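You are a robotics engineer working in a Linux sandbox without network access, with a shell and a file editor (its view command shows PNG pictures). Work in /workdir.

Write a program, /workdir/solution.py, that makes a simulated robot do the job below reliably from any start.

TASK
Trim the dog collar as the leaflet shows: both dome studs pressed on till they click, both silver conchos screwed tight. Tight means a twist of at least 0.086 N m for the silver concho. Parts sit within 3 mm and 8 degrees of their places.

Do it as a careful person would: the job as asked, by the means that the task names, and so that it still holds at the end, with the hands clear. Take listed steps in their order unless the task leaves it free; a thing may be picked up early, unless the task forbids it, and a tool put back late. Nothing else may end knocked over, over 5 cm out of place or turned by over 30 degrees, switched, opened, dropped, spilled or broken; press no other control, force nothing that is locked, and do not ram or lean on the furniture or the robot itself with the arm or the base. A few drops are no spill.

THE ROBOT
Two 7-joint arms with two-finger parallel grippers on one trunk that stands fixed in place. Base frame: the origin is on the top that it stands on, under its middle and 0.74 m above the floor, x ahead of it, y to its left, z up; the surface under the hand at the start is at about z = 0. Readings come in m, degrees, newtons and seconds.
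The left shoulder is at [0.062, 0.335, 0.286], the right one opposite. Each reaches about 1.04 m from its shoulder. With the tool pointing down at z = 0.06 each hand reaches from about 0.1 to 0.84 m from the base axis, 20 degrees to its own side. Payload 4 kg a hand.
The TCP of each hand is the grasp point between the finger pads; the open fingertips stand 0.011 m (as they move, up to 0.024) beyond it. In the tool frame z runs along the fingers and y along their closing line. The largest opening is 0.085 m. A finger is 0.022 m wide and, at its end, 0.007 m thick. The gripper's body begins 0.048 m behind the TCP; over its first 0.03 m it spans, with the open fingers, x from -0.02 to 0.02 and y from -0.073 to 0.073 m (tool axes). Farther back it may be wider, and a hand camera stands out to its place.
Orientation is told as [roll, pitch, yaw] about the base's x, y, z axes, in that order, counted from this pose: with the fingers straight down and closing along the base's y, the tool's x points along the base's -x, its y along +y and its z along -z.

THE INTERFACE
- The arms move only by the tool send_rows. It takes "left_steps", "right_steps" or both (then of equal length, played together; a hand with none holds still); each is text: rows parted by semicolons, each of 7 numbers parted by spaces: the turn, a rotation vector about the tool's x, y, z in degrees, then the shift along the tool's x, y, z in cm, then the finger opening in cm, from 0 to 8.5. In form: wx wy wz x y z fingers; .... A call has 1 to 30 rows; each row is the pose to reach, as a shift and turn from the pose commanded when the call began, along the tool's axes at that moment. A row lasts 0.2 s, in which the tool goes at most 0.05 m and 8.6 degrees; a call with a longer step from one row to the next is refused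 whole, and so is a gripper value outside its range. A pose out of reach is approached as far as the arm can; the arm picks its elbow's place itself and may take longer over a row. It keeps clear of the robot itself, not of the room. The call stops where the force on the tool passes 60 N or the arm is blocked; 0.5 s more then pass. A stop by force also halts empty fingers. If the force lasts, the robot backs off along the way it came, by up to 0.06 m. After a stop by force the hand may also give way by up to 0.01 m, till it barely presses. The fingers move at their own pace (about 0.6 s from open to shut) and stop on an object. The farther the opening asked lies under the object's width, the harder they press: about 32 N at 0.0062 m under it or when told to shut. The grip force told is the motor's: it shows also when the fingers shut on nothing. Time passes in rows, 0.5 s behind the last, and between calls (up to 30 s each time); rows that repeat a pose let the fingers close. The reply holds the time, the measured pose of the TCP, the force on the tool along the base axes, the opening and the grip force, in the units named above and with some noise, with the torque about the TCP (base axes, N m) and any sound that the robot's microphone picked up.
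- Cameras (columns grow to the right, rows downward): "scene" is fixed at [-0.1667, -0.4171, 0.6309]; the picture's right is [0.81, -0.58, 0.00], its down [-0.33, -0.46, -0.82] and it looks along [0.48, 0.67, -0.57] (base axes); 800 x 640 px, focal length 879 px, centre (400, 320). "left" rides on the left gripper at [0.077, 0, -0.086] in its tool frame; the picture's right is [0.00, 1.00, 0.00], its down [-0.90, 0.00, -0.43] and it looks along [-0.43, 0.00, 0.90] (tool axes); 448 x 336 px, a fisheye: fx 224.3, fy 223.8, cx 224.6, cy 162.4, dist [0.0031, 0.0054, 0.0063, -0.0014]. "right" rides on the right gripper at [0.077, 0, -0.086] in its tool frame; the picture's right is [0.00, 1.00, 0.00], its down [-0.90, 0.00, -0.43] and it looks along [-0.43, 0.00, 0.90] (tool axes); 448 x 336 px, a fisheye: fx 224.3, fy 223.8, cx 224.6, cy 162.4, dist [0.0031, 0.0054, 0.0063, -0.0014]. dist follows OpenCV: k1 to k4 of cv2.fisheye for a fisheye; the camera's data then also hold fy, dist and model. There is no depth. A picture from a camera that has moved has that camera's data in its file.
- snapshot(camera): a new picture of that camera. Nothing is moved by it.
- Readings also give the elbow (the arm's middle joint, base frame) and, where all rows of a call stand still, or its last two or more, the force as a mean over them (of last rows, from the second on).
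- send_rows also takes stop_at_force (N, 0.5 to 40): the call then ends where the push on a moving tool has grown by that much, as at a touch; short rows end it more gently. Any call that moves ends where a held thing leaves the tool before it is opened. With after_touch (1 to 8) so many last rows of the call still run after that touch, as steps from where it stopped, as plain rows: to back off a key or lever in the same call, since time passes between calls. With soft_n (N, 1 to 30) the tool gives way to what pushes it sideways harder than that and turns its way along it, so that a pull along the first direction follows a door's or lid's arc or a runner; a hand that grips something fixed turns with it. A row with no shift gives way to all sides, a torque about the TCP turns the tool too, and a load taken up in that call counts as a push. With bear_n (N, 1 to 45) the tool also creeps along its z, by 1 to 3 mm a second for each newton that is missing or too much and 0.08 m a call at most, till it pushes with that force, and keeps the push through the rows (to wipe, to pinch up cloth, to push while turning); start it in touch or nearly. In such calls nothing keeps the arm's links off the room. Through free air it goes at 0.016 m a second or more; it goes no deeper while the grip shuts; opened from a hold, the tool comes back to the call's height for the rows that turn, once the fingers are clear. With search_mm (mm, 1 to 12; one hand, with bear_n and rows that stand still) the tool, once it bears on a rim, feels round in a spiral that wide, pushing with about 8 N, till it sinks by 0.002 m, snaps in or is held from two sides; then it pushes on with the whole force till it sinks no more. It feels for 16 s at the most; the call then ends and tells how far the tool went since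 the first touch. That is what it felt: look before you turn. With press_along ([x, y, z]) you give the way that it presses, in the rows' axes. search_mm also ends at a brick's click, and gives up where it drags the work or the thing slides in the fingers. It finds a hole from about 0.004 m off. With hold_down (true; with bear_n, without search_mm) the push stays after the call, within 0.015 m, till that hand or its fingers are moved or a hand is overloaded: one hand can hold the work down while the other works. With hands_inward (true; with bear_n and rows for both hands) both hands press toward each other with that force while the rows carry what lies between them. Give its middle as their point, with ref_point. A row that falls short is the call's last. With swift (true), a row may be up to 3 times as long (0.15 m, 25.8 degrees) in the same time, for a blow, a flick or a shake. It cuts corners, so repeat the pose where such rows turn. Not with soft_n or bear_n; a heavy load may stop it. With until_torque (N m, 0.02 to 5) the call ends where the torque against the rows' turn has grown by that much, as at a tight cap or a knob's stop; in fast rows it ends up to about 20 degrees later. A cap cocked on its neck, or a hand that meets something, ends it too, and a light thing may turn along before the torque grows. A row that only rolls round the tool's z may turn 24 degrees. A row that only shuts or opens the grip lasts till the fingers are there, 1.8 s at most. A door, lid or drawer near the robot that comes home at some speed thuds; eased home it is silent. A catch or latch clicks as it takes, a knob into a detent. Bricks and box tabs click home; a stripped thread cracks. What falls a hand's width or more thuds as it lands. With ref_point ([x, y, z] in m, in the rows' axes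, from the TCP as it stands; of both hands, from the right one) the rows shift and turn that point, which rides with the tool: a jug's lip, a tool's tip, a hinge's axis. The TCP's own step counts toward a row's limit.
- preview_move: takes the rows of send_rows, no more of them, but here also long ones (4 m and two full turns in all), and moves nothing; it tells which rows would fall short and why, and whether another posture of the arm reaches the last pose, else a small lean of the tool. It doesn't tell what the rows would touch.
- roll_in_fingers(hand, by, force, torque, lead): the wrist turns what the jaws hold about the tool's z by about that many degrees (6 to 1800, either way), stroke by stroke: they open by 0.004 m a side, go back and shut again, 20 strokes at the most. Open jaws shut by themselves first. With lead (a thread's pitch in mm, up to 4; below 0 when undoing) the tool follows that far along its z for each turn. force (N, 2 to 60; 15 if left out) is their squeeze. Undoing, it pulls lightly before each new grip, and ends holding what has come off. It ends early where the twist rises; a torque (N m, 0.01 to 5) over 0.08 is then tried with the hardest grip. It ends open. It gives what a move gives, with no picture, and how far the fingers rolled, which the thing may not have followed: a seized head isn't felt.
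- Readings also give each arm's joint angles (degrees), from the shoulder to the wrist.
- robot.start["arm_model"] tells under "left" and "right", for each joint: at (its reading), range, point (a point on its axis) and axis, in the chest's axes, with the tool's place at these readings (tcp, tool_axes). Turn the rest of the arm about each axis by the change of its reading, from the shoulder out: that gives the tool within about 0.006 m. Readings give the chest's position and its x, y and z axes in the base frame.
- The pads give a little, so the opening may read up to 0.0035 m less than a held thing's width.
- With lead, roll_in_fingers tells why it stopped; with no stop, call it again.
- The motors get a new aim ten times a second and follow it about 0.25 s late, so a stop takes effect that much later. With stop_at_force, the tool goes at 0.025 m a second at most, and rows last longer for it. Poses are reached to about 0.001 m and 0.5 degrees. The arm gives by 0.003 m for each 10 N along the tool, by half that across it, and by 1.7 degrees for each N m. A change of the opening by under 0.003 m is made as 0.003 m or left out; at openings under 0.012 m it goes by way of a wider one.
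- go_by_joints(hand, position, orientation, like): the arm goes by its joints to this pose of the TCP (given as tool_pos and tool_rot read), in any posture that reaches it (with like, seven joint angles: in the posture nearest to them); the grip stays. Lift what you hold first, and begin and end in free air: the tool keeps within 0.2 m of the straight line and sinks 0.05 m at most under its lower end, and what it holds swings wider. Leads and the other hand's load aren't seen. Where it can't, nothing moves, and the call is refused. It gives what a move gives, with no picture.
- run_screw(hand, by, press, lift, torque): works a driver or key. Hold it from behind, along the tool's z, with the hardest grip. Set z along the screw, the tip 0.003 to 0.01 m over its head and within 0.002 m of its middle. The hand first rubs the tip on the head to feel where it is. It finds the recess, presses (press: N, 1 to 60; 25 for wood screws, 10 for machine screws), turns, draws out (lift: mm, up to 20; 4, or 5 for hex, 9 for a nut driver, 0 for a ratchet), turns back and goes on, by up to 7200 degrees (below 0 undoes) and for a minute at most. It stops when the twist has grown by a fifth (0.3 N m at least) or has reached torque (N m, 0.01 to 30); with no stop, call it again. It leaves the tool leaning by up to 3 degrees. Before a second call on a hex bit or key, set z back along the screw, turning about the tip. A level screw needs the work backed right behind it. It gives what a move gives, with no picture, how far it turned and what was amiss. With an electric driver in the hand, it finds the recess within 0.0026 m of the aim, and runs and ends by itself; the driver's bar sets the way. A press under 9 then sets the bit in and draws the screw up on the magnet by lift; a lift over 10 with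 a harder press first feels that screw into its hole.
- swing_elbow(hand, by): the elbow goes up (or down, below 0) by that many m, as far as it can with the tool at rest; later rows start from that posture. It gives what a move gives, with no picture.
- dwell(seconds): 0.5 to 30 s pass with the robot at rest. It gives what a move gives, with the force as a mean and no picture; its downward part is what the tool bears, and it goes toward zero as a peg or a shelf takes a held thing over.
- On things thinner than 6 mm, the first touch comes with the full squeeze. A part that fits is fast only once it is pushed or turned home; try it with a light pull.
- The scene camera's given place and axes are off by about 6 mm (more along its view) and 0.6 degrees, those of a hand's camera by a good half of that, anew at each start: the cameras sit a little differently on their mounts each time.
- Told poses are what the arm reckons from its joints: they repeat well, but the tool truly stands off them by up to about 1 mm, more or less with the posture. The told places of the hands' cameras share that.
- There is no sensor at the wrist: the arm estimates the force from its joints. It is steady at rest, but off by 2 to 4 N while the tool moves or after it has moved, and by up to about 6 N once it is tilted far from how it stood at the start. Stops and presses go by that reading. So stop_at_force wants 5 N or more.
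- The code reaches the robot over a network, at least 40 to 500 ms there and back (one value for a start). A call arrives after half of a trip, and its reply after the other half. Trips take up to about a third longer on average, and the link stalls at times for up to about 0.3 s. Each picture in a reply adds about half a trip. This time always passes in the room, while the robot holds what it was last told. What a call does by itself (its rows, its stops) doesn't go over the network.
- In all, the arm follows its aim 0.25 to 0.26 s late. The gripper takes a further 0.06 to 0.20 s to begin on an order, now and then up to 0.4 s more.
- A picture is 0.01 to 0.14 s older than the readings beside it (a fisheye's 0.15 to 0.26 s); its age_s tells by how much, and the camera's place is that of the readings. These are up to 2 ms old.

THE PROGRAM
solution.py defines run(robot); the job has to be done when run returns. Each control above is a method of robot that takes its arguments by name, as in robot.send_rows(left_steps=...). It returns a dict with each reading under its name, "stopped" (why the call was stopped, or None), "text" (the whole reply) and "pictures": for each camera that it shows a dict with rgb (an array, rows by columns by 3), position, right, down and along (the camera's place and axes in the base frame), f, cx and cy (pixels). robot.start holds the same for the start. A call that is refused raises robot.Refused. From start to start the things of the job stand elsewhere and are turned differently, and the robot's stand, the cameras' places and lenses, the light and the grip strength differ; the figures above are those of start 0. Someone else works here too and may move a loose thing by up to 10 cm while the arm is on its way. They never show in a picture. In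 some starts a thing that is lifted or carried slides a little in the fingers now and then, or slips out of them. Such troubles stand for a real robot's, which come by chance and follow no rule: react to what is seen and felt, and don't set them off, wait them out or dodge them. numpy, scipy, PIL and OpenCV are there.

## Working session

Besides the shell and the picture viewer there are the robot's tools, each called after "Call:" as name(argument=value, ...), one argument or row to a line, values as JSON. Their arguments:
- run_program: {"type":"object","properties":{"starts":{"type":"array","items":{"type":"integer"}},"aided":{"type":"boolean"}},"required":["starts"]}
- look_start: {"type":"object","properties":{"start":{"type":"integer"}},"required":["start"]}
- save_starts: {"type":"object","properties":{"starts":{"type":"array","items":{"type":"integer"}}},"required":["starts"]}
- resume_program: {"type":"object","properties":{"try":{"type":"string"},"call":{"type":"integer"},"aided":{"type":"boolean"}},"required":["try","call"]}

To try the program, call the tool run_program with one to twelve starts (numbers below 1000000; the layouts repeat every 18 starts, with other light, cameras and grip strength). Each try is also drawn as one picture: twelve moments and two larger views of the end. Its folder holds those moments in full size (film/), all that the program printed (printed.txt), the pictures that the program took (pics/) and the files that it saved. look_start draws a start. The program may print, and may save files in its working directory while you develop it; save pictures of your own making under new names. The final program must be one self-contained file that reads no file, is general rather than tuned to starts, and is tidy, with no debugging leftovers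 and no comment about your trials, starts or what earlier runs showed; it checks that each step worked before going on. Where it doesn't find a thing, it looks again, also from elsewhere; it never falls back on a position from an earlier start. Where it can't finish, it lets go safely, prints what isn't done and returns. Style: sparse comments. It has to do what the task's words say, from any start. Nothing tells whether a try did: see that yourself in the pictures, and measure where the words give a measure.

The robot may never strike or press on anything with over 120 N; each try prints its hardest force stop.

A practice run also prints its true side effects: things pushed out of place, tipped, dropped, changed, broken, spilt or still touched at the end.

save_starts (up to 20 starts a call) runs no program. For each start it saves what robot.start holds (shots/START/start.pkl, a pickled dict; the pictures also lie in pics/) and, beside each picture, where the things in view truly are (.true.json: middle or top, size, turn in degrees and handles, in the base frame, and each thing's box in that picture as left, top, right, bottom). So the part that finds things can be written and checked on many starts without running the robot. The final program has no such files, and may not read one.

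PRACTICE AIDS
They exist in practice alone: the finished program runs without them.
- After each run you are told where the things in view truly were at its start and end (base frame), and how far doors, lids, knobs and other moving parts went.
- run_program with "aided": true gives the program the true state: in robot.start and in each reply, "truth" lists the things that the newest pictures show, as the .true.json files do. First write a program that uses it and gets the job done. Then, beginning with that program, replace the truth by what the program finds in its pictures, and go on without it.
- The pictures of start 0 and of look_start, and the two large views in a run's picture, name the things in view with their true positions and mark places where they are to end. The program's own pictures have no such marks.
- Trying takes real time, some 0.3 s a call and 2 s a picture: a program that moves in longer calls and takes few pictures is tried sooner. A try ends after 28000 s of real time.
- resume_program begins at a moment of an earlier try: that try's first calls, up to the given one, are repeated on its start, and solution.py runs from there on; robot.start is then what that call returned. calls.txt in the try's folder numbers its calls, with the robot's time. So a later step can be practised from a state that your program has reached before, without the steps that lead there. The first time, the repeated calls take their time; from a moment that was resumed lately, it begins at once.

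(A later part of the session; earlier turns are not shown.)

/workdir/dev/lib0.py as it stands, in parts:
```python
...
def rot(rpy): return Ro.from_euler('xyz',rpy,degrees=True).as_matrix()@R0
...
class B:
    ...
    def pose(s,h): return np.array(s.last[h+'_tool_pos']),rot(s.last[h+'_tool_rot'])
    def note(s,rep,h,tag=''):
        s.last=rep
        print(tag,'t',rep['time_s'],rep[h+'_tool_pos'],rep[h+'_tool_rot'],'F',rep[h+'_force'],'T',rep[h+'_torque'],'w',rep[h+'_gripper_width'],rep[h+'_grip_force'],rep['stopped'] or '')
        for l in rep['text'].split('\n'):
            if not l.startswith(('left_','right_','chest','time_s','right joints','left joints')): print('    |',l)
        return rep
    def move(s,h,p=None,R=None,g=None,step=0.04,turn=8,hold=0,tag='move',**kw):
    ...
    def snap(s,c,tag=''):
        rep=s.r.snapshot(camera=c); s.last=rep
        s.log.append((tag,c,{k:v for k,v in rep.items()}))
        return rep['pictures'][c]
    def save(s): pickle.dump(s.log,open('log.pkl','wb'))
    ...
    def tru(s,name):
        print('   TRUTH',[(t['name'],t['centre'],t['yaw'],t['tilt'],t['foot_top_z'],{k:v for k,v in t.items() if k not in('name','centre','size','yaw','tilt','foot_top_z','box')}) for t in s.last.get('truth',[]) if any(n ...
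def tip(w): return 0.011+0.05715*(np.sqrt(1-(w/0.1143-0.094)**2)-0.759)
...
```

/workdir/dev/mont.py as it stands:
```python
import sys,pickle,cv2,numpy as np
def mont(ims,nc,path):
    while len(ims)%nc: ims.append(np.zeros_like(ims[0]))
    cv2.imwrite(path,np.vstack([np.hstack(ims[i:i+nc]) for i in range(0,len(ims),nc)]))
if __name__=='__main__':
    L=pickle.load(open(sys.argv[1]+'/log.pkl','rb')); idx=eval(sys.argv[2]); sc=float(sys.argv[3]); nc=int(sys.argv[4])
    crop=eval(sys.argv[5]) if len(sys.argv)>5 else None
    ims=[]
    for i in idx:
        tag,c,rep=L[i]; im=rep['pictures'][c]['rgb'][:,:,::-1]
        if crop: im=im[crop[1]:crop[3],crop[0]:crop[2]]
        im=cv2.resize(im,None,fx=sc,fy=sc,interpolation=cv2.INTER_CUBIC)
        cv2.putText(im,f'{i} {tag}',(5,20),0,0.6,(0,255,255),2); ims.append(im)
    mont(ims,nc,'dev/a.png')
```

```bash
cd /workdir; d=$(ls -d runs/*/ | tail -1); echo $d; cut -c1-330 $d/printed.txt | head -62;  python3 dev/mont.py $d "range(12)" 2.5 4 "(144,130,304,290)"
```

```text
runs/006_start13/
move t 96.5 [0.4136, 0.0115, 0.0652] [0.2, 0.2, -0.1] F [-0.3, -0.8, 0.0] T [0.16, -0.04, -0.13] w 0.0248 0.1 
move t 98.4 [0.413, 0.0114, 0.0421] [0.1, 0.2, 0.1] F [-0.1, -1.8, 2.1] T [0.25, -0.11, -0.01] w 0.0248 0.1 
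grip t 100.7 [0.4131, 0.0114, 0.0422] [0.1, 0.2, 0.1] F [0.0, -1.9, 2.1] T [0.26, -0.09, -0.03] w 0.0128 33.4 
move t 102.2 [0.4135, 0.0111, 0.0602] [0.1, 0.1, 0.1] F [0.8, -2.4, -0.2] T [0.36, 0.06, -0.07] w 0.0128 34.5 
   TRUTH [('dome stud', [0.41, 0.165, 0.022], 92.0, 0, [0.017, 0.027], {}), ('dome stud', [0.415, 0.011, 0.04], 92.0, 0, [0.035, 0.045], {})]
move t 104.2 [0.2873, 0.088, 0.0608] [0.0, 0.0, 0.1] F [0.7, -1.3, 1.1] T [0.19, -0.01, 0.04] w 0.0128 34.3 
move t 106.1 [0.2871, 0.0882, 0.0393] [0.1, 0.2, 0.1] F [0.1, 0.3, 1.0] T [-0.06, -0.01, 0.01] w 0.0128 33.9 
ERR [-0.51039436 -0.13967991]
down t 107.5 [0.2873, 0.0885, 0.0381] [0.1, 0.2, 0.1] F [0.2, 0.5, 1.1] T [-0.04, -0.02, 0.04] w 0.0128 33.8 
down t 108.8 [0.2875, 0.0882, 0.0371] [0.1, 0.2, 0.1] F [0.5, 0.4, 0.6] T [-0.03, 0.09, 0.0] w 0.0128 33.9 
down t 110.2 [0.2875, 0.0884, 0.0361] [0.1, 0.2, 0.1] F [0.7, 0.4, 0.9] T [-0.04, 0.08, 0.0] w 0.0128 33.5 
down t 111.5 [0.2874, 0.0883, 0.0349] [0.1, 0.2, 0.1] F [0.8, 0.7, 1.1] T [-0.12, 0.09, -0.06] w 0.0128 33.7 
down t 112.8 [0.2875, 0.0885, 0.0339] [0.1, 0.2, 0.1] F [0.9, 0.4, 1.1] T [-0.07, 0.08, 0.03] w 0.0128 33.6 
down t 114.2 [0.2876, 0.0886, 0.0335] [0.1, 0.1, 0.1] F [1.4, 0.2, 2.3] T [-0.01, 0.07, 0.03] w 0.0128 33.5 
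down t 115.5 [0.2875, 0.0887, 0.0335] [0.1, 0.2, 0.1] F [1.3, 0.0, 3.4] T [-0.01, 0.09, 0.02] w 0.0128 33.6 
down t 116.9 [0.2875, 0.0888, 0.0334] [0.1, 0.1, 0.1] F [1.1, -0.6, 5.5] T [0.01, 0.08, 0.02] w 0.0128 33.8 
down t 118.2 [0.2875, 0.0888, 0.0333] [0.1, 0.1, 0.1] F [0.7, -1.3, 7.6] T [-0.01, 0.06, 0.02] w 0.0128 34.3 
down t 119.6 [0.2876, 0.0889, 0.0333] [0.1, 0.1, 0.1] F [0.6, -1.8, 9.7] T [-0.06, 0.1, 0.01] w 0.0128 33.9 
   TRUTH [('dog collar', [0.292, 0.111, 0.006], 82.0, 0, [-0.001, 0.013], {}), ('dome stud', [0.41, 0.165, 0.022], 92.0, 0, [0.017, 0.027], {}), ('dome stud', [0.289, 0.088, 0.013], 92.0, 0, [0.008, 0.019], {})]
bear20 t 122.3 [0.2875, 0.089, 0.032] [0.1, 0.0, 0.1] F [-1.0, -4.4, 20.3] T [-0.03, 0.07, 0.03] w 0.0128 33.5 
    | heard: snap
   TRUTH [('dome stud', [0.41, 0.165, 0.022], 92.0, 0, [0.017, 0.027], {}), ('dome stud', [0.289, 0.088, 0.012], 92.0, 0, [0.007, 0.018], {})]
bear40 t 124.6 [0.2877, 0.0895, 0.0315] [0.2, -0.3, 0.1] F [-2.2, -8.5, 40.7] T [-0.19, 0.12, 0.01] w 0.0128 33.7 
   TRUTH [('dome stud', [0.41, 0.165, 0.022], 92.0, 0, [0.017, 0.027], {}), ('dome stud', [0.289, 0.089, 0.012], 92.0, 0, [0.007, 0.018], {})]
move t 127.7 [0.288, 0.0891, 0.0316] [0.2, -0.3, 0.1] F [1.1, -0.4, 0.9] T [0.01, 0.17, -0.08] w 0.0248 0.0 
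move t 128.6 [0.2872, 0.0889, 0.0426] [0.3, -0.3, 0.1] F [0.4, -0.6, -1.8] T [0.21, 0.09, -0.04] w 0.0248 0.1 
   TRUTH [('dog collar', [0.293, 0.112, 0.006], 83.0, 0, [-0.001, 0.013], {}), ('dome stud', [0.41, 0.165, 0.022], 92.0, 0, [0.017, 0.027], {}), ('dome stud', [0.29, 0.089, 0.013], 92.0, 0, [0.007, 0.018], {})]
move t 130.7 [0.4147, -0.0463, 0.0448] [0.2, 0.4, 0.1] F [1.2, -0.9, 0.2] T [0.07, 0.16, -0.07] w 0.048 0.1 
move t 133.4 [0.4148, -0.0439, 0.0306] [0.0, 0.1, -0.1] F [-2.9, -2.8, 23.5] T [-0.27, 0.14, -0.03] w 0.0476 5.2 
grip t 135.9 [0.4168, -0.0418, 0.0322] [0.1, -0.1, 0.1] F [1.1, -0.2, 24.0] T [-0.09, 0.05, -0.08] w 0.036 34.1 
move t 137.7 [0.4149, -0.0464, 0.04] [0.0, 0.3, -0.1] F [0.0, 0.2, -0.5] T [-0.06, -0.05, -0.08] w 0.036 33.3 
   TRUTH [('leather rosette', [0.407, 0.282, 0.019], -88.0, 0, [0.017, 0.021], {}), ('leather rosette', [0.416, -0.047, 0.027], -87.0, 1, [0.024, 0.029], {})]
move t 139.6 [0.2821, 0.0387, 0.0413] [-0.1, 0.3, 0.0] F [0.5, -1.9, 0.0] T [0.39, 0.1, -0.01] w 0.036 33.8 
move t 141.5 [0.2825, 0.039, 0.0275] [0.0, 0.1, 0.0] F [-1.7, -6.0, 24.1] T [0.04, 0.16, -0.05] w 0.036 33.7 
ERR [-0.27592487 -0.77465456]
down t 142.9 [0.2825, 0.0391, 0.0275] [0.0, 0.1, 0.0] F [-2.0, -6.3, 25.0] T [0.03, 0.14, -0.06] w 0.036 34.2 
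down t 144.2 [0.2825, 0.0391, 0.0275] [0.0, 0.1, 0.0] F [-2.0, -6.9, 27.0] T [0.03, 0.15, -0.03] w 0.036 33.8 
down t 145.6 [0.2825, 0.0391, 0.0275] [0.0, 0.1, 0.0] F [-2.3, -7.4, 29.5] T [0.02, 0.17, -0.06] w 0.036 34.0 
down t 147.0 [0.2825, 0.0391, 0.0275] [0.0, 0.1, 0.0] F [-2.4, -8.0, 31.7] T [0.0, 0.18, -0.05] w 0.036 34.4 
down t 148.3 [0.2825, 0.0391, 0.0275] [0.0, 0.1, 0.0] F [-2.7, -8.5, 33.8] T [-0.02, 0.17, -0.04] w 0.036 33.3 
down t 149.7 [0.2825, 0.0391, 0.0275] [0.0, 0.1, 0.0] F [-2.8, -9.2, 36.2] T [-0.03, 0.21, -0.05] w 0.036 33.4 
down t 151.0 [0.2825, 0.0391, 0.0275] [0.0, 0.1, 0.0] F [-2.9, -9.9, 38.5] T [-0.01, 0.23, -0.05] w 0.036 32.7 
down t 152.3 [0.2825, 0.0391, 0.0275] [0.1, 0.0, 0.0] F [-3.1, -10.4, 40.7] T [-0.03, 0.23, -0.07] w 0.036 34.2 
down t 153.7 [0.2825, 0.0391, 0.0275] [0.1, 0.0, 0.0] F [-3.3, -10.9, 43.0] T [-0.04, 0.23, -0.06] w 0.036 33.7 
down t 155.0 [0.2825, 0.0391, 0.0275] [0.1, 0.0, 0.0] F [-3.4, -11.5, 45.2] T [-0.05, 0.26, -0.06] w 0.036 34.2 
   TRUTH [('dog collar', [0.293, 0.112, 0.006], 83.0, 0, [-0.001, 0.013], {}), ('leather rosette', [0.407, 0.282, 0.019], -88.0, 0, [0.017, 0.021], {}), ('leather rosette', [0.284, 0.039, 0.015], -87.0, 1, [0.013, 0.017], {})]
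move t 157.7 [0.2826, 0.0391, 0.0276] [0.1, 0.0, 0.0] F [1.0, -0.5, 0.8] T [0.09, 0.26, 0.0] w 0.048 0.0 
move t 158.6 [0.2826, 0.0389, 0.0383] [0.1, 0.0, 0.0] F [0.3, 0.0, -0.6] T [0.01, -0.07, -0.16] w 0.048 0.0 
   TRUTH [('dog collar', [0.293, 0.112, 0.006], 83.0, 0, [-0.001, 0.013], {}), ('leather rosette', [0.407, 0.282, 0.019], -88.0, 0, [0.017, 0.021], {}), ('leather rosette', [0.283, 0.04, 0.007], -89.0, 0, [0.005, 0.009], {})]
move t 160.9 [0.4166, -0.1083, 0.0452] [0.4, 0.5, 0.0] F [1.3, -0.3, 0.3] T [0.08, 0.14, -0.08] w 0.0348 0.1 
move t 162.8 [0.4163, -0.1066, 0.032] [0.1, 0.1, -0.1] F [-3.2, -2.0, 24.5] T [-0.23, 0.26, -0.02] w 0.036 2.8 
grip t 165.6 [0.4185, -0.1042, 0.0331] [0.1, 0.0, -0.2] F [0.1, -0.5, 24.5] T [0.18, -0.04, -0.12] w 0.0224 32.8 
move t 167.1 [0.4162, -0.1076, 0.04] [0.1, 0.4, -0.1] F [0.8, -0.7, -0.2] T [0.13, 0.15, -0.1] w 0.0224 32.8 
   TRUTH [('silver concho', [0.41, 0.217, 0.022], 92.0, 0, [0.017, 0.028], {}), ('silver concho', [0.424, -0.108, 0.029], 122.0, 0, [0.023, 0.034], {})]
move t 170.0 [0.2829, 0.0388, 0.0417] [0.1, 0.4, -0.1] F [1.5, -0.9, -0.2] T [0.11, 0.23, -0.04] w 0.0224 33.2 
move t 171.9 [0.2831, 0.0389, 0.0326] [0.1, 0.1, -0.1] F [-0.8, -7.3, 29.7] T [0.17, 0.31, -0.04] w 0.0224 33.3 
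ERR [ 0.30407513 -0.87465456]
down t 173.3 [0.2832, 0.0392, 0.0325] [0.2, 0.1, -0.1] F [0.0, -6.1, 31.4] T [0.11, 0.29, -0.04] w 0.0224 33.2 
down t 174.6 [0.2832, 0.0394, 0.0325] [0.2, 0.1, -0.1] F [0.0, -6.5, 33.4] T [0.11, 0.31, -0.02] w 0.0224 33.0 
down t 175.9 [0.2834, 0.0394, 0.0326] [0.2, 0.1, -0.1] F [-0.2, -7.1, 35.7] T [0.11, 0.32, -0.04] w 0.0224 33.1 
down t 177.3 [0.2835, 0.0397, 0.0326] [0.2, 0.1, -0.1] F [-0.3, -7.7, 37.8] T [0.09, 0.32, -0.03] w 0.0224 33.5 
down t 178.6 [0.2835, 0.0399, 0.0326] [0.2, 0.0, -0.1] F [0.6, -6.4, 39.5] T [0.04, 0.33, -0.02] w 0.0224 32.7 
```

View /workdir/dev/a.png

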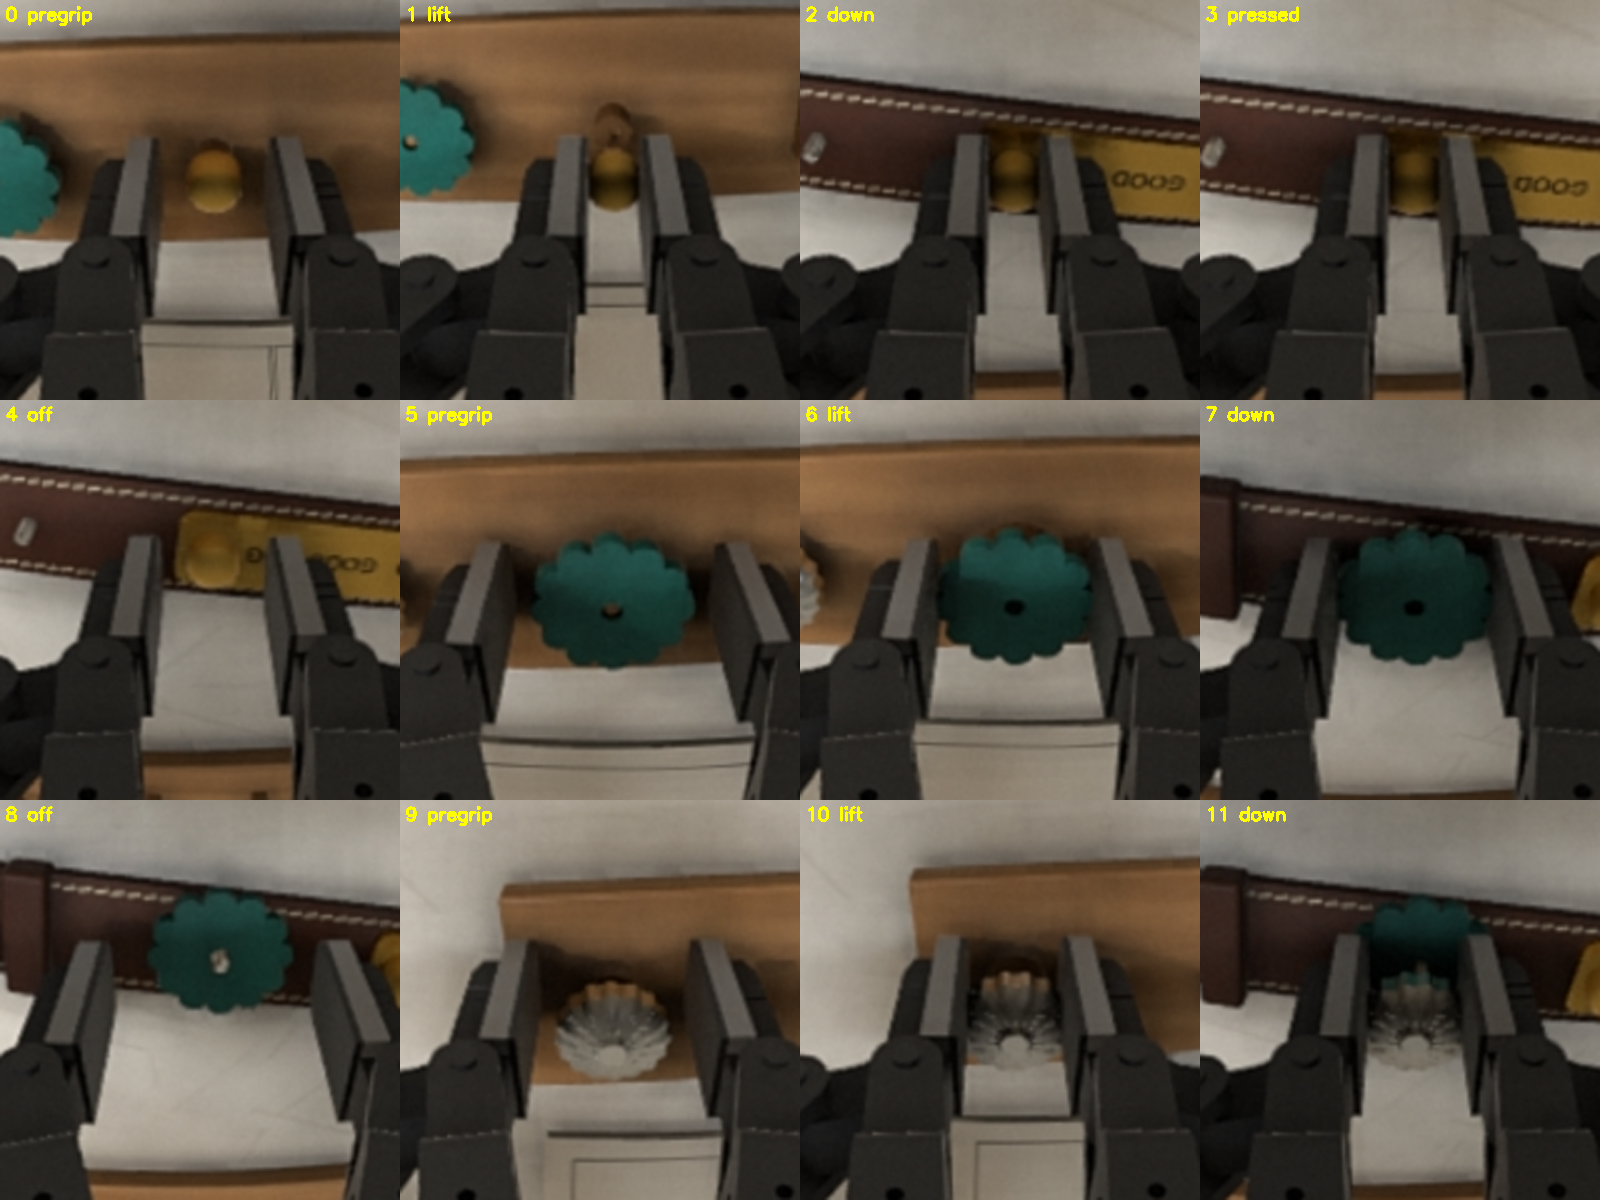

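```bash
cd /workdir; sed -n 20,32p runs/006_start13/calls.txt; cat >> dev/lib0.py <<'E'
def sync(b,h,up=0.03):
    b.move(h,b.cmd[h][0]+[0,0,up],hold=1,step=.01); b.cmd[h]=b.pose(h)
def raw(b,h,rows,tag,**kw):
    r=b.r.send_rows(**{h+'_steps':'; '.join(' '.join(f'{v:.4f}' for v in x) for x in rows)},**kw); b.note(r,h,tag); b.cmd[h]=b.pose(h); return r
E
cat dev/lib0.py > solution.py; cat >> solution.py <<'E'
def run(robot):
    b=B(robot); h='right'; Z=np.array([0,0,1.])
    c=np.array([.2918,.1151,0]); u=np.array([np.cos(np.radians(82.36)),np.sin(np.radians(82.36)),0])
    R=rot([0,0,0])
    def pick(p,w,z,name):
        p=np.array([*p,0])
        b.move(h,p+Z*.065,R,g=w*100+1.2); b.move(h,p+Z*(z+tip(w)),step=.005,hold=1)
        b.move(h,g=0,hold=3,tag='grip'); e=b.pose(h)[0]-p; e[1:]=0
        b.move(h,p+Z*.06,step=.005); b.snap(h,'lift'); b.tru([name]); return e
    def down(p,z0,z1,name):
        b.move(h,p+Z*.06); b.move(h,p+Z*z0,step=.005,hold=1); print('ERR',(b.pose(h)[0]-p)[:2]*1e3)
        while b.cmd[h][0][2]>z1 and b.last[h+'_force'][2]<6:
            b.move(h,b.cmd[h][0]-[0,0,0.0015],hold=2,tag='down')
        b.snap(h,'down'); b.tru([name,'dog'])
    e=pick((.41572,-.04453),.036,.0165,'rosette')
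    down(c-u*.076+e,.014+tip(.036),.004+tip(.036),'rosette')
    b.move(h,g=4.8,hold=3); sync(b,h); b.snap(h,'off'); b.tru(['rosette','dog'])
    e=pick((.4174,-.1065),.023,.018,'concho')
    down(c-u*.076+e,.015+tip(.023),.006+tip(.023),'concho')
    b.save()
E
```

```text
20 27.8 s send_rows
21 29.1 s send_rows
22 30.5 s send_rows
23 31.8 s send_rows
24 33.2 s send_rows
25 34.5 s send_rows
26 35.9 s send_rows
27 36.8 s send_rows
28 38.9 s send_rows
29 40.1 s send_rows
30 41.2 s send_rows
31 42.4 s send_rows
32 43.5 s send_rows
```

Call:
resume_program(
  try="005_start13",
  call=72,
  aided=true,
)

```text
start 13: the program ran to its end; ended at 132 s after 26 calls; force stops 0; side effects: collar concho1 is still touched; picture: runs/007_start13/film.png
truly, at the start (base frame, m): dog collar middle [0.293, 0.111, 0.006], turned 82.0 degrees; brass plate middle [0.412, 0.088, 0.018], turned -88.0 degrees; leather rosette middle [0.406, 0.283, 0.019], turned -88.0 degrees; leather rosette middle [0.416, -0.045, 0.019], turned -88.0 degrees; silver concho middle [0.408, 0.218, 0.022], turned 92.0 degrees; dome stud middle [0.41, 0.165, 0.022], turned 92.0 degrees; silver concho middle [0.418, -0.107, 0.022], turned 92.0 degrees; dome stud middle [0.415, 0.011, 0.022], turned 92.0 degrees; collar leaflet middle [0.584, 0.081, 0.133], turned -91.0 degrees; peg board middle [0.412, 0.09, 0.01], turned -88.0 degrees; maul head middle [0.42, -0.295, 0.031], turned -90.0 degrees; leather ring middle [0.33, -0.24, 0.006], turned -90.0 degrees; leather ring middle [0.26, -0.24, 0.006], turned -90.0 degrees; leather ring middle [0.33, -0.31, 0.006], turned -90.0 degrees; leather ring middle [0.26, -0.31, 0.006], turned -90.0 degrees
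truly, at the end (base frame, m): dog collar middle [0.293, 0.112, 0.006], turned 83.0 degrees; brass plate middle [0.293, 0.115, 0.006], turned -97.0 degrees; leather rosette middle [0.406, 0.283, 0.019], turned -88.0 degrees; leather rosette middle [0.283, 0.04, 0.007], turned -88.0 degrees; silver concho middle [0.408, 0.218, 0.022], turned 92.0 degrees; dome stud middle [0.41, 0.165, 0.022], turned 92.0 degrees; silver concho middle [0.283, 0.04, 0.018], turned 94.0 degrees; dome stud middle [0.415, 0.011, 0.022], turned 92.0 degrees; peg board middle [0.412, 0.09, 0.01], turned -88.0 degrees; leather ring middle [0.26, -0.24, 0.006], turned -90.0 degrees; leather ring middle [0.33, -0.24, 0.006], turned -90.0 degrees; collar leaflet middle [0.584, 0.081, 0.133], turned -91.0 degrees; leather ring middle [0.33, -0.31, 0.006], turned -90.0 degrees; maul head middle [0.42, -0.295, 0.031], turned -90.0 degrees
.2815, 0.0406, 0.0356] [0.3, -0.1, -0.1] F [0.5, 0.6, 1.3] T [-0.09, -0.03, 0.05] w 0.0364 33.9 
down t 108.8 [0.2815, 0.0404, 0.0344] [0.3, -0.1, -0.1] F [0.9, 0.2, 1.1] T [-0.04, 0.07, 0.0] w 0.0364 33.5 
down t 110.2 [0.2815, 0.0403, 0.0343] [0.3, -0.2, -0.1] F [0.5, -1.0, 5.4] T [-0.08, 0.09, -0.01] w 0.0364 33.8 
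down t 111.5 [0.2816, 0.0403, 0.0342] [0.3, -0.2, -0.1] F [0.3, -1.4, 7.6] T [-0.11, 0.08, 0.0] w 0.0364 33.9 
   TRUTH [('dog collar', [0.292, 0.111, 0.006], 82.0, 0, [-0.001, 0.013], {}), ('leather rosette', [0.406, 0.283, 0.019], -88.0, 0, [0.017, 0.021], {}), ('leather rosette', [0.283, 0.04, 0.014], -88.0, 1, [0.012, 0.016], {})]
move t 114.0 [0.2815, 0.0402, 0.0341] [0.3, -0.1, -0.1] F [0.7, 0.2, 0.6] T [-0.02, 0.03, -0.01] w 0.048 0.2 
move t 115.6 [0.2808, 0.0396, 0.061] [0.3, -0.1, -0.1] F [1.1, -0.2, -0.4] T [0.03, 0.16, -0.09] w 0.048 0.0 
   TRUTH [('dog collar', [0.292, 0.111, 0.006], 82.0, 0, [-0.001, 0.013], {}), ('leather rosette', [0.406, 0.283, 0.019], -88.0, 0, [0.017, 0.021], {}), ('leather rosette', [0.283, 0.04, 0.007], -88.0, 0, [0.005, 0.009], {})]
move t 117.9 [0.4186, -0.1067, 0.0653] [0.3, 0.2, -0.1] F [0.7, -1.2, -0.3] T [0.15, 0.14, -0.11] w 0.0352 0.0 
move t 119.9 [0.418, -0.1061, 0.0424] [0.1, 0.1, -0.1] F [-1.2, 0.1, 1.2] T [0.12, -0.29, 0.04] w 0.0352 0.1 
grip t 121.8 [0.4181, -0.1061, 0.0427] [0.1, 0.0, -0.1] F [-1.2, 0.1, 1.4] T [0.14, -0.3, 0.04] w 0.0228 34.3 
move t 123.3 [0.4186, -0.1061, 0.0603] [0.1, 0.0, -0.1] F [0.9, 0.2, -0.9] T [0.11, -0.03, 0.01] w 0.0228 33.5 
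   TRUTH [('silver concho', [0.408, 0.218, 0.022], 92.0, 0, [0.017, 0.028], {}), ('silver concho', [0.419, -0.107, 0.04], 92.0, 0, [0.034, 0.045], {})]
move t 125.5 [0.2834, 0.0404, 0.06] [0.0, -0.1, -0.1] F [1.4, -1.5, 0.1] T [0.17, 0.16, 0.02] w 0.0228 33.8 
move t 127.4 [0.2827, 0.0399, 0.0395] [0.1, 0.1, -0.1] F [0.9, 0.5, 0.2] T [-0.02, 0.16, -0.01] w 0.0228 33.9 
ERR [0.30407513 0.12534544]
down t 128.8 [0.2829, 0.0401, 0.0382] [0.0, 0.0, -0.1] F [0.5, -0.3, 1.1] T [0.01, 0.16, 0.01] w 0.0228 33.2 
down t 130.1 [0.2829, 0.0402, 0.0381] [0.0, 0.0, -0.1] F [0.3, -0.2, 3.9] T [-0.04, 0.18, 0.02] w 0.0228 33.8 
down t 131.4 [0.2829, 0.0402, 0.038] [0.0, 0.0, -0.1] F [-0.1, -1.5, 8.5] T [-0.06, 0.17, 0.02] w 0.0228 34.0 
   TRUTH [('dog collar', [0.293, 0.112, 0.006], 83.0, 0, [-0.001, 0.013], {}), ('silver concho', [0.408, 0.218, 0.022], 92.0, 0, [0.017, 0.028], {}), ('silver concho', [0.283, 0.04, 0.018], 94.0, 0, [0.012, 0.023], {})]
```

```bash
cd /workdir; d=$(ls -d runs/*/ | tail -1); echo $d; cut -c1-300 $d/printed.txt | head -24; tail -2 $d/calls.txt;  python3 dev/mont.py $d "range(5)" 2 5 "(144,130,304,290)"
```

```text
runs/007_start13/
move t 96.4 [0.4156, -0.045, 0.0649] [0.3, -0.1, -0.3] F [-0.5, -0.6, -0.4] T [0.13, -0.1, -0.17] w 0.048 0.1 
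move t 98.6 [0.4155, -0.044, 0.0393] [0.3, -0.1, -0.1] F [1.2, -2.8, 2.0] T [0.43, 0.17, -0.08] w 0.048 0.1 
grip t 100.5 [0.4156, -0.0439, 0.0396] [0.3, -0.1, -0.1] F [1.2, -2.8, 1.9] T [0.45, 0.17, -0.07] w 0.0364 33.7 
move t 102.3 [0.415, -0.0444, 0.0592] [0.3, -0.1, -0.1] F [1.1, -2.6, 0.1] T [0.4, 0.1, -0.07] w 0.0364 33.5 
   TRUTH [('leather rosette', [0.406, 0.283, 0.019], -88.0, 0, [0.017, 0.021], {}), ('leather rosette', [0.416, -0.045, 0.039], -88.0, 1, [0.037, 0.041], {})]
move t 104.2 [0.2808, 0.0406, 0.0598] [0.2, -0.2, -0.1] F [0.8, -1.3, 0.3] T [0.2, 0.04, 0.01] w 0.0364 34.1 
move t 106.1 [0.2814, 0.0402, 0.0374] [0.3, -0.1, -0.1] F [0.0, 0.5, 1.1] T [-0.08, 0.02, 0.03] w 0.0364 33.8 
ERR [-0.17592487  0.42534544]
down t 107.5 [0.2815, 0.0406, 0.0356] [0.3, -0.1, -0.1] F [0.5, 0.6, 1.3] T [-0.09, -0.03, 0.05] w 0.0364 33.9 
down t 108.8 [0.2815, 0.0404, 0.0344] [0.3, -0.1, -0.1] F [0.9, 0.2, 1.1] T [-0.04, 0.07, 0.0] w 0.0364 33.5 
down t 110.2 [0.2815, 0.0403, 0.0343] [0.3, -0.2, -0.1] F [0.5, -1.0, 5.4] T [-0.08, 0.09, -0.01] w 0.0364 33.8 
down t 111.5 [0.2816, 0.0403, 0.0342] [0.3, -0.2, -0.1] F [0.3, -1.4, 7.6] T [-0.11, 0.08, 0.0] w 0.0364 33.9 
   TRUTH [('dog collar', [0.292, 0.111, 0.006], 82.0, 0, [-0.001, 0.013], {}), ('leather rosette', [0.406, 0.283, 0.019], -88.0, 0, [0.017, 0.021], {}), ('leather rosette', [0.283, 0.04, 0.014], -88.0, 1, [0.012, 0.016], {})]
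move t 114.0 [0.2815, 0.0402, 0.0341] [0.3, -0.1, -0.1] F [0.7, 0.2, 0.6] T [-0.02, 0.03, -0.01] w 0.048 0.2 
move t 115.6 [0.2808, 0.0396, 0.061] [0.3, -0.1, -0.1] F [1.1, -0.2, -0.4] T [0.03, 0.16, -0.09] w 0.048 0.0 
   TRUTH [('dog collar', [0.292, 0.111, 0.006], 82.0, 0, [-0.001, 0.013], {}), ('leather rosette', [0.406, 0.283, 0.019], -88.0, 0, [0.017, 0.021], {}), ('leather rosette', [0.283, 0.04, 0.007], -88.0, 0, [0.005, 0.009], {})]
move t 117.9 [0.4186, -0.1067, 0.0653] [0.3, 0.2, -0.1] F [0.7, -1.2, -0.3] T [0.15, 0.14, -0.11] w 0.0352 0.0 
move t 119.9 [0.418, -0.1061, 0.0424] [0.1, 0.1, -0.1] F [-1.2, 0.1, 1.2] T [0.12, -0.29, 0.04] w 0.0352 0.1 
grip t 121.8 [0.4181, -0.1061, 0.0427] [0.1, 0.0, -0.1] F [-1.2, 0.1, 1.4] T [0.14, -0.3, 0.04] w 0.0228 34.3 
move t 123.3 [0.4186, -0.1061, 0.0603] [0.1, 0.0, -0.1] F [0.9, 0.2, -0.9] T [0.11, -0.03, 0.01] w 0.0228 33.5 
   TRUTH [('silver concho', [0.408, 0.218, 0.022], 92.0, 0, [0.017, 0.028], {}), ('silver concho', [0.419, -0.107, 0.04], 92.0, 0, [0.034, 0.045], {})]
move t 125.5 [0.2834, 0.0404, 0.06] [0.0, -0.1, -0.1] F [1.4, -1.5, 0.1] T [0.17, 0.16, 0.02] w 0.0228 33.8 
move t 127.4 [0.2827, 0.0399, 0.0395] [0.1, 0.1, -0.1] F [0.9, 0.5, 0.2] T [-0.02, 0.16, -0.01] w 0.0228 33.9 
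ERR [0.30407513 0.12534544]
97 131.4 s send_rows
98 131.7 s snapshot
```

View /workdir/dev/a.png

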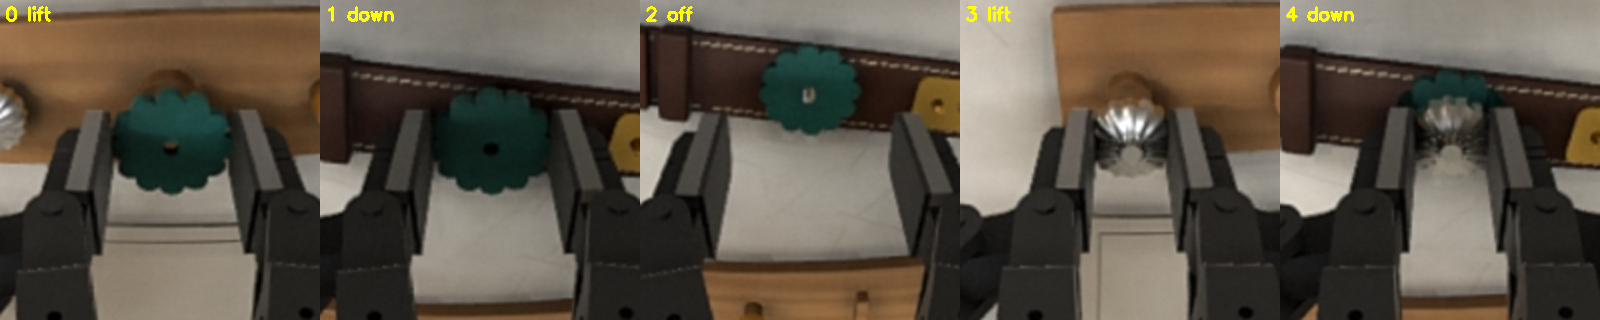

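```bash
cd /workdir; cat dev/lib0.py > solution.py; cat >> solution.py <<'E'
def run(robot):
    b=B(robot); h='right'; Z=np.array([0,0,1.])
    for i in range(8):
        r=robot.roll_in_fingers(hand=h,by=360,force=20,torque=0.12,lead=0.7); b.note(r,h,'roll')
        b.snap(h,'roll'); b.tru(['concho','dog'])
    b.save()
E
```

```text
(no output)
```

Call:
resume_program(
  try="007_start13",
  call=98,
  aided=true,
)

```text
start 13: the program ran to its end; ended at 335 s after 16 calls; force stops 0; side effects: none; picture: runs/008_start13/film.png
truly, at the start (base frame, m): dog collar middle [0.293, 0.111, 0.006], turned 82.0 degrees; brass plate middle [0.412, 0.088, 0.018], turned -88.0 degrees; leather rosette middle [0.406, 0.283, 0.019], turned -88.0 degrees; leather rosette middle [0.416, -0.045, 0.019], turned -88.0 degrees; silver concho middle [0.408, 0.218, 0.022], turned 92.0 degrees; dome stud middle [0.41, 0.165, 0.022], turned 92.0 degrees; silver concho middle [0.418, -0.107, 0.022], turned 92.0 degrees; dome stud middle [0.415, 0.011, 0.022], turned 92.0 degrees; collar leaflet middle [0.584, 0.081, 0.133], turned -91.0 degrees; peg board middle [0.412, 0.09, 0.01], turned -88.0 degrees; maul head middle [0.42, -0.295, 0.031], turned -90.0 degrees; leather ring middle [0.33, -0.24, 0.006], turned -90.0 degrees; leather ring middle [0.26, -0.24, 0.006], turned -90.0 degrees; leather ring middle [0.33, -0.31, 0.006], turned -90.0 degrees; leather ring middle [0.26, -0.31, 0.006], turned -90.0 degrees
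truly, at the end (base frame, m): dog collar middle [0.314, 0.107, 0.006], turned 61.0 degrees; brass plate middle [0.316, 0.11, 0.006], turned -119.0 degrees; leather rosette middle [0.46, 0.28, 0.019], turned -96.0 degrees; leather rosette middle [0.279, 0.044, 0.006], turned -109.0 degrees; silver concho middle [0.454, 0.216, 0.022], turned 84.0 degrees; dome stud middle [0.448, 0.163, 0.022], turned 84.0 degrees; silver concho middle [0.279, 0.043, 0.014], turned 165.0 degrees; dome stud middle [0.433, 0.01, 0.022], turned 84.0 degrees; peg board middle [0.442, 0.089, 0.01], turned -96.0 degrees; leather ring middle [0.33, -0.24, 0.006], turned -90.0 degrees; collar leaflet middle [0.584, 0.08, 0.133], turned -91.0 degrees; leather ring middle [0.33, -0.31, 0.006], turned -90.0 degrees; maul head middle [0.42, -0.295, 0.031], turned -90.0 degrees
 | fingers rolled: 360.0
    | strokes: 4
   TRUTH [('dog collar', [0.294, 0.111, 0.006], 80.0, 0, [-0.001, 0.013], {}), ('silver concho', [0.408, 0.218, 0.022], 92.0, 0, [0.017, 0.028], {}), ('silver concho', [0.281, 0.04, 0.016], 98.0, 0, [0.01, 0.021], {})]
roll t 249.9 [0.2819, 0.0415, 0.0362] [0.7, -0.9, 179.8] F [1.0, 0.4, 0.2] T [0.08, 0.06, 0.03] w 0.0344 0.1 
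    | fingers rolled: 360.0
    | strokes: 4
   TRUTH [('dog collar', [0.296, 0.112, 0.006], 78.0, 0, [-0.001, 0.013], {}), ('silver concho', [0.408, 0.218, 0.022], 92.0, 0, [0.017, 0.028], {}), ('silver concho', [0.281, 0.041, 0.015], 101.0, 0, [0.01, 0.02], {})]
roll t 282.0 [0.2817, 0.0414, 0.0361] [1.0, -1.5, 179.5] F [1.8, -1.5, 0.7] T [0.18, 0.29, -0.12] w 0.0344 0.1 
    | fingers rolled: 360.0
    | strokes: 4
   TRUTH [('dog collar', [0.298, 0.111, 0.006], 77.0, 0, [-0.001, 0.013], {}), ('silver concho', [0.408, 0.218, 0.022], 92.0, 0, [0.017, 0.028], {}), ('silver concho', [0.281, 0.041, 0.014], 103.0, 0, [0.009, 0.02], {})]
roll t 310.8 [0.2808, 0.0418, 0.0355] [2.1, -0.2, 133.2] F [0.4, 0.0, 0.7] T [0.06, 0.04, -0.11] w 0.0344 0.0 the twist at the wrist rose to the torque asked for
    | fingers rolled: 266.0
    | strokes: 4
    | stopped: the twist at the wrist rose to the torque asked for
   TRUTH [('dog collar', [0.304, 0.11, 0.006], 71.0, 0, [-0.001, 0.013], {}), ('silver concho', [0.426, 0.218, 0.022], 89.0, 0, [0.017, 0.028], {}), ('silver concho', [0.28, 0.042, 0.014], -180.0, 0, [0.008, 0.019], {})]
roll t 322.8 [0.2807, 0.0421, 0.0354] [2.0, -0.3, 124.8] F [0.2, -1.1, -0.2] T [0.18, -0.12, -0.08] w 0.0344 0.1 the twist at the wrist rose to the torque asked for
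    | fingers rolled: 9.0
    | strokes: 2
    | stopped: the twist at the wrist rose to the torque asked for
   TRUTH [('dog collar', [0.314, 0.106, 0.006], 62.0, 0, [-0.001, 0.013], {}), ('silver concho', [0.453, 0.216, 0.022], 84.0, 0, [0.017, 0.028], {}), ('silver concho', [0.28, 0.042, 0.014], 171.0, 0, [0.008, 0.019], {})]
roll t 334.3 [0.2806, 0.0422, 0.0354] [1.8, 0.1, 117.9] F [1.1, -2.1, -0.3] T [0.29, 0.13, -0.13] w 0.0344 0.0 the twist at the wrist rose to the torque asked for
    | fingers rolled: 2.0
    | strokes: 2
    | stopped: the twist at the wrist rose to the torque asked for
   TRUTH [('dog collar', [0.314, 0.107, 0.006], 61.0, 0, [-0.001, 0.013], {}), ('silver concho', [0.454, 0.216, 0.022], 84.0, 0, [0.017, 0.028], {}), ('silver concho', [0.279, 0.043, 0.014], 165.0, 0, [0.008, 0.019], {})]
```

```bash
cd /workdir; d=$(ls -d runs/*/ | tail -1); echo $d; cut -c1-330 $d/printed.txt | head -16;  python3 dev/mont.py $d "range(8)" 2 4 "(124,100,324,290)"
```

```text
runs/008_start13/
roll t 154.0 [0.2826, 0.0412, 0.037] [0.1, -0.2, -179.8] F [0.3, -0.4, -0.3] T [0.13, 0.03, -0.19] w 0.0344 0.0 
    | fingers rolled: 360.0
    | strokes: 3
   TRUTH [('dog collar', [0.293, 0.113, 0.006], 83.0, 0, [-0.001, 0.013], {}), ('silver concho', [0.408, 0.218, 0.022], 92.0, 0, [0.017, 0.028], {}), ('silver concho', [0.283, 0.041, 0.017], 95.0, 0, [0.012, 0.023], {})]
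roll t 186.1 [0.2824, 0.041, 0.0366] [0.1, -0.9, -179.8] F [-0.2, -0.8, -0.1] T [0.13, 0.06, -0.05] w 0.0344 0.0 
    | fingers rolled: 360.0
    | strokes: 4
   TRUTH [('dog collar', [0.294, 0.112, 0.006], 82.0, 0, [-0.001, 0.013], {}), ('silver concho', [0.408, 0.218, 0.022], 92.0, 0, [0.017, 0.028], {}), ('silver concho', [0.283, 0.04, 0.016], 96.0, 0, [0.011, 0.022], {})]
roll t 217.7 [0.2815, 0.0408, 0.036] [0.6, -0.9, 179.9] F [1.0, -0.1, 2.0] T [0.07, 0.17, -0.07] w 0.0344 0.0 
    | fingers rolled: 360.0
    | strokes: 4
   TRUTH [('dog collar', [0.294, 0.111, 0.006], 80.0, 0, [-0.001, 0.013], {}), ('silver concho', [0.408, 0.218, 0.022], 92.0, 0, [0.017, 0.028], {}), ('silver concho', [0.281, 0.04, 0.016], 98.0, 0, [0.01, 0.021], {})]
roll t 249.9 [0.2819, 0.0415, 0.0362] [0.7, -0.9, 179.8] F [1.0, 0.4, 0.2] T [0.08, 0.06, 0.03] w 0.0344 0.1 
    | fingers rolled: 360.0
    | strokes: 4
   TRUTH [('dog collar', [0.296, 0.112, 0.006], 78.0, 0, [-0.001, 0.013], {}), ('silver concho', [0.408, 0.218, 0.022], 92.0, 0, [0.017, 0.028], {}), ('silver concho', [0.281, 0.041, 0.015], 101.0, 0, [0.01, 0.02], {})]
```

View /workdir/dev/a.png

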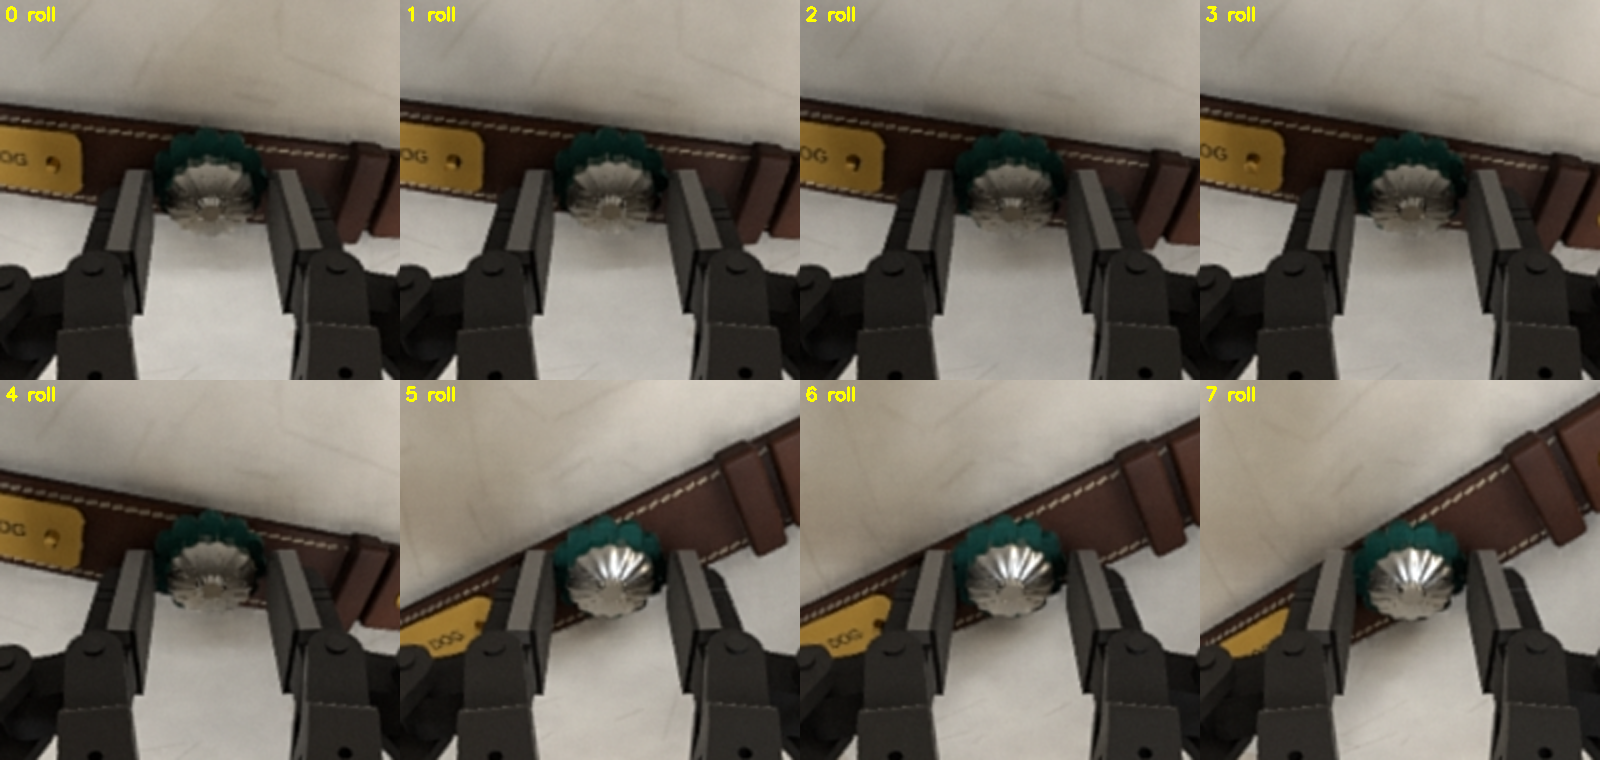

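```bash
cd /workdir; sed -n 98,114p runs/008_start13/calls.txt | tr '\n' ';'; cat dev/lib0.py > solution.py; cat >> solution.py <<'E'
def run(robot):
    b=B(robot); h='right'; Z=np.array([0,0,1.])
    def rel():
        T=b.last['truth']; c=[t for t in T if 'dog' in t['name']][0]; k=min([t for t in T if 'concho' in t['name']],key=lambda t:t['centre'][0])
        return c['yaw'],k['yaw'],(k['yaw']-c['yaw'])%360,k['centre']
    def show(tag,r): print(tag,r[h+'_tool_pos'],r[h+'_tool_rot'],'F',r[h+'_force'],'Tz',r[h+'_torque'][2],'J',r[h+'_joint angles'][0],r[h+'_joint angles'][6],rel(),r['stopped'] or '',[l for l in r['text'].split('\n') if 'heard' in l] or '')
    b.note=lambda r,h_,tag='':(setattr(b,'last',r),show(tag,r))
    print(rel())
    p=np.array([.2805,.0410,.0096+tip(.023)+.001])
    b.move(h,p,rot([0,0,120]),hold=1);b.move(h,p,rot([0,0,70]),hold=1)
    for i in range(4): b.move(h,p,rot([0,0,65-5*i]),hold=2,tag='air')
    for k in range(2):
        b.move(h,p,rot([0,0,60]),hold=1); b.move(h,g=0,hold=3,tag='grip')
        if k==0:
            for y in (20,-20,-60,-100): b.move(h,p,rot([0,0,y]),hold=2,tag='run')
        else:
            b.move(h,p-Z*.007,hold=2,tag='press')
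            for y in range(50,-100,-7): b.move(h,None,rot([0,0,y]),hold=2,tag='twist')
            b.move(h,p,hold=1)
        b.move(h,g=3.3,hold=3,tag='open'); b.move(h,p,rot([0,0,0]))
    b.snap(h); b.save()
E
```

```text
98 131.7 s snapshot;99 154.0 s roll_in_fingers;100 154.2 s snapshot;101 186.1 s roll_in_fingers;102 186.4 s snapshot;103 217.7 s roll_in_fingers;104 218.0 s snapshot;105 249.9 s roll_in_fingers;106 250.1 s snapshot;107 282.0 s roll_in_fingers;108 282.3 s snapshot;109 310.8 s roll_in_fingers;110 311.1 s snapshot;111 322.8 s roll_in_fingers;112 323.0 s snapshot;113 334.3 s roll_in_fingers;114 334.6 s snapshot;
```

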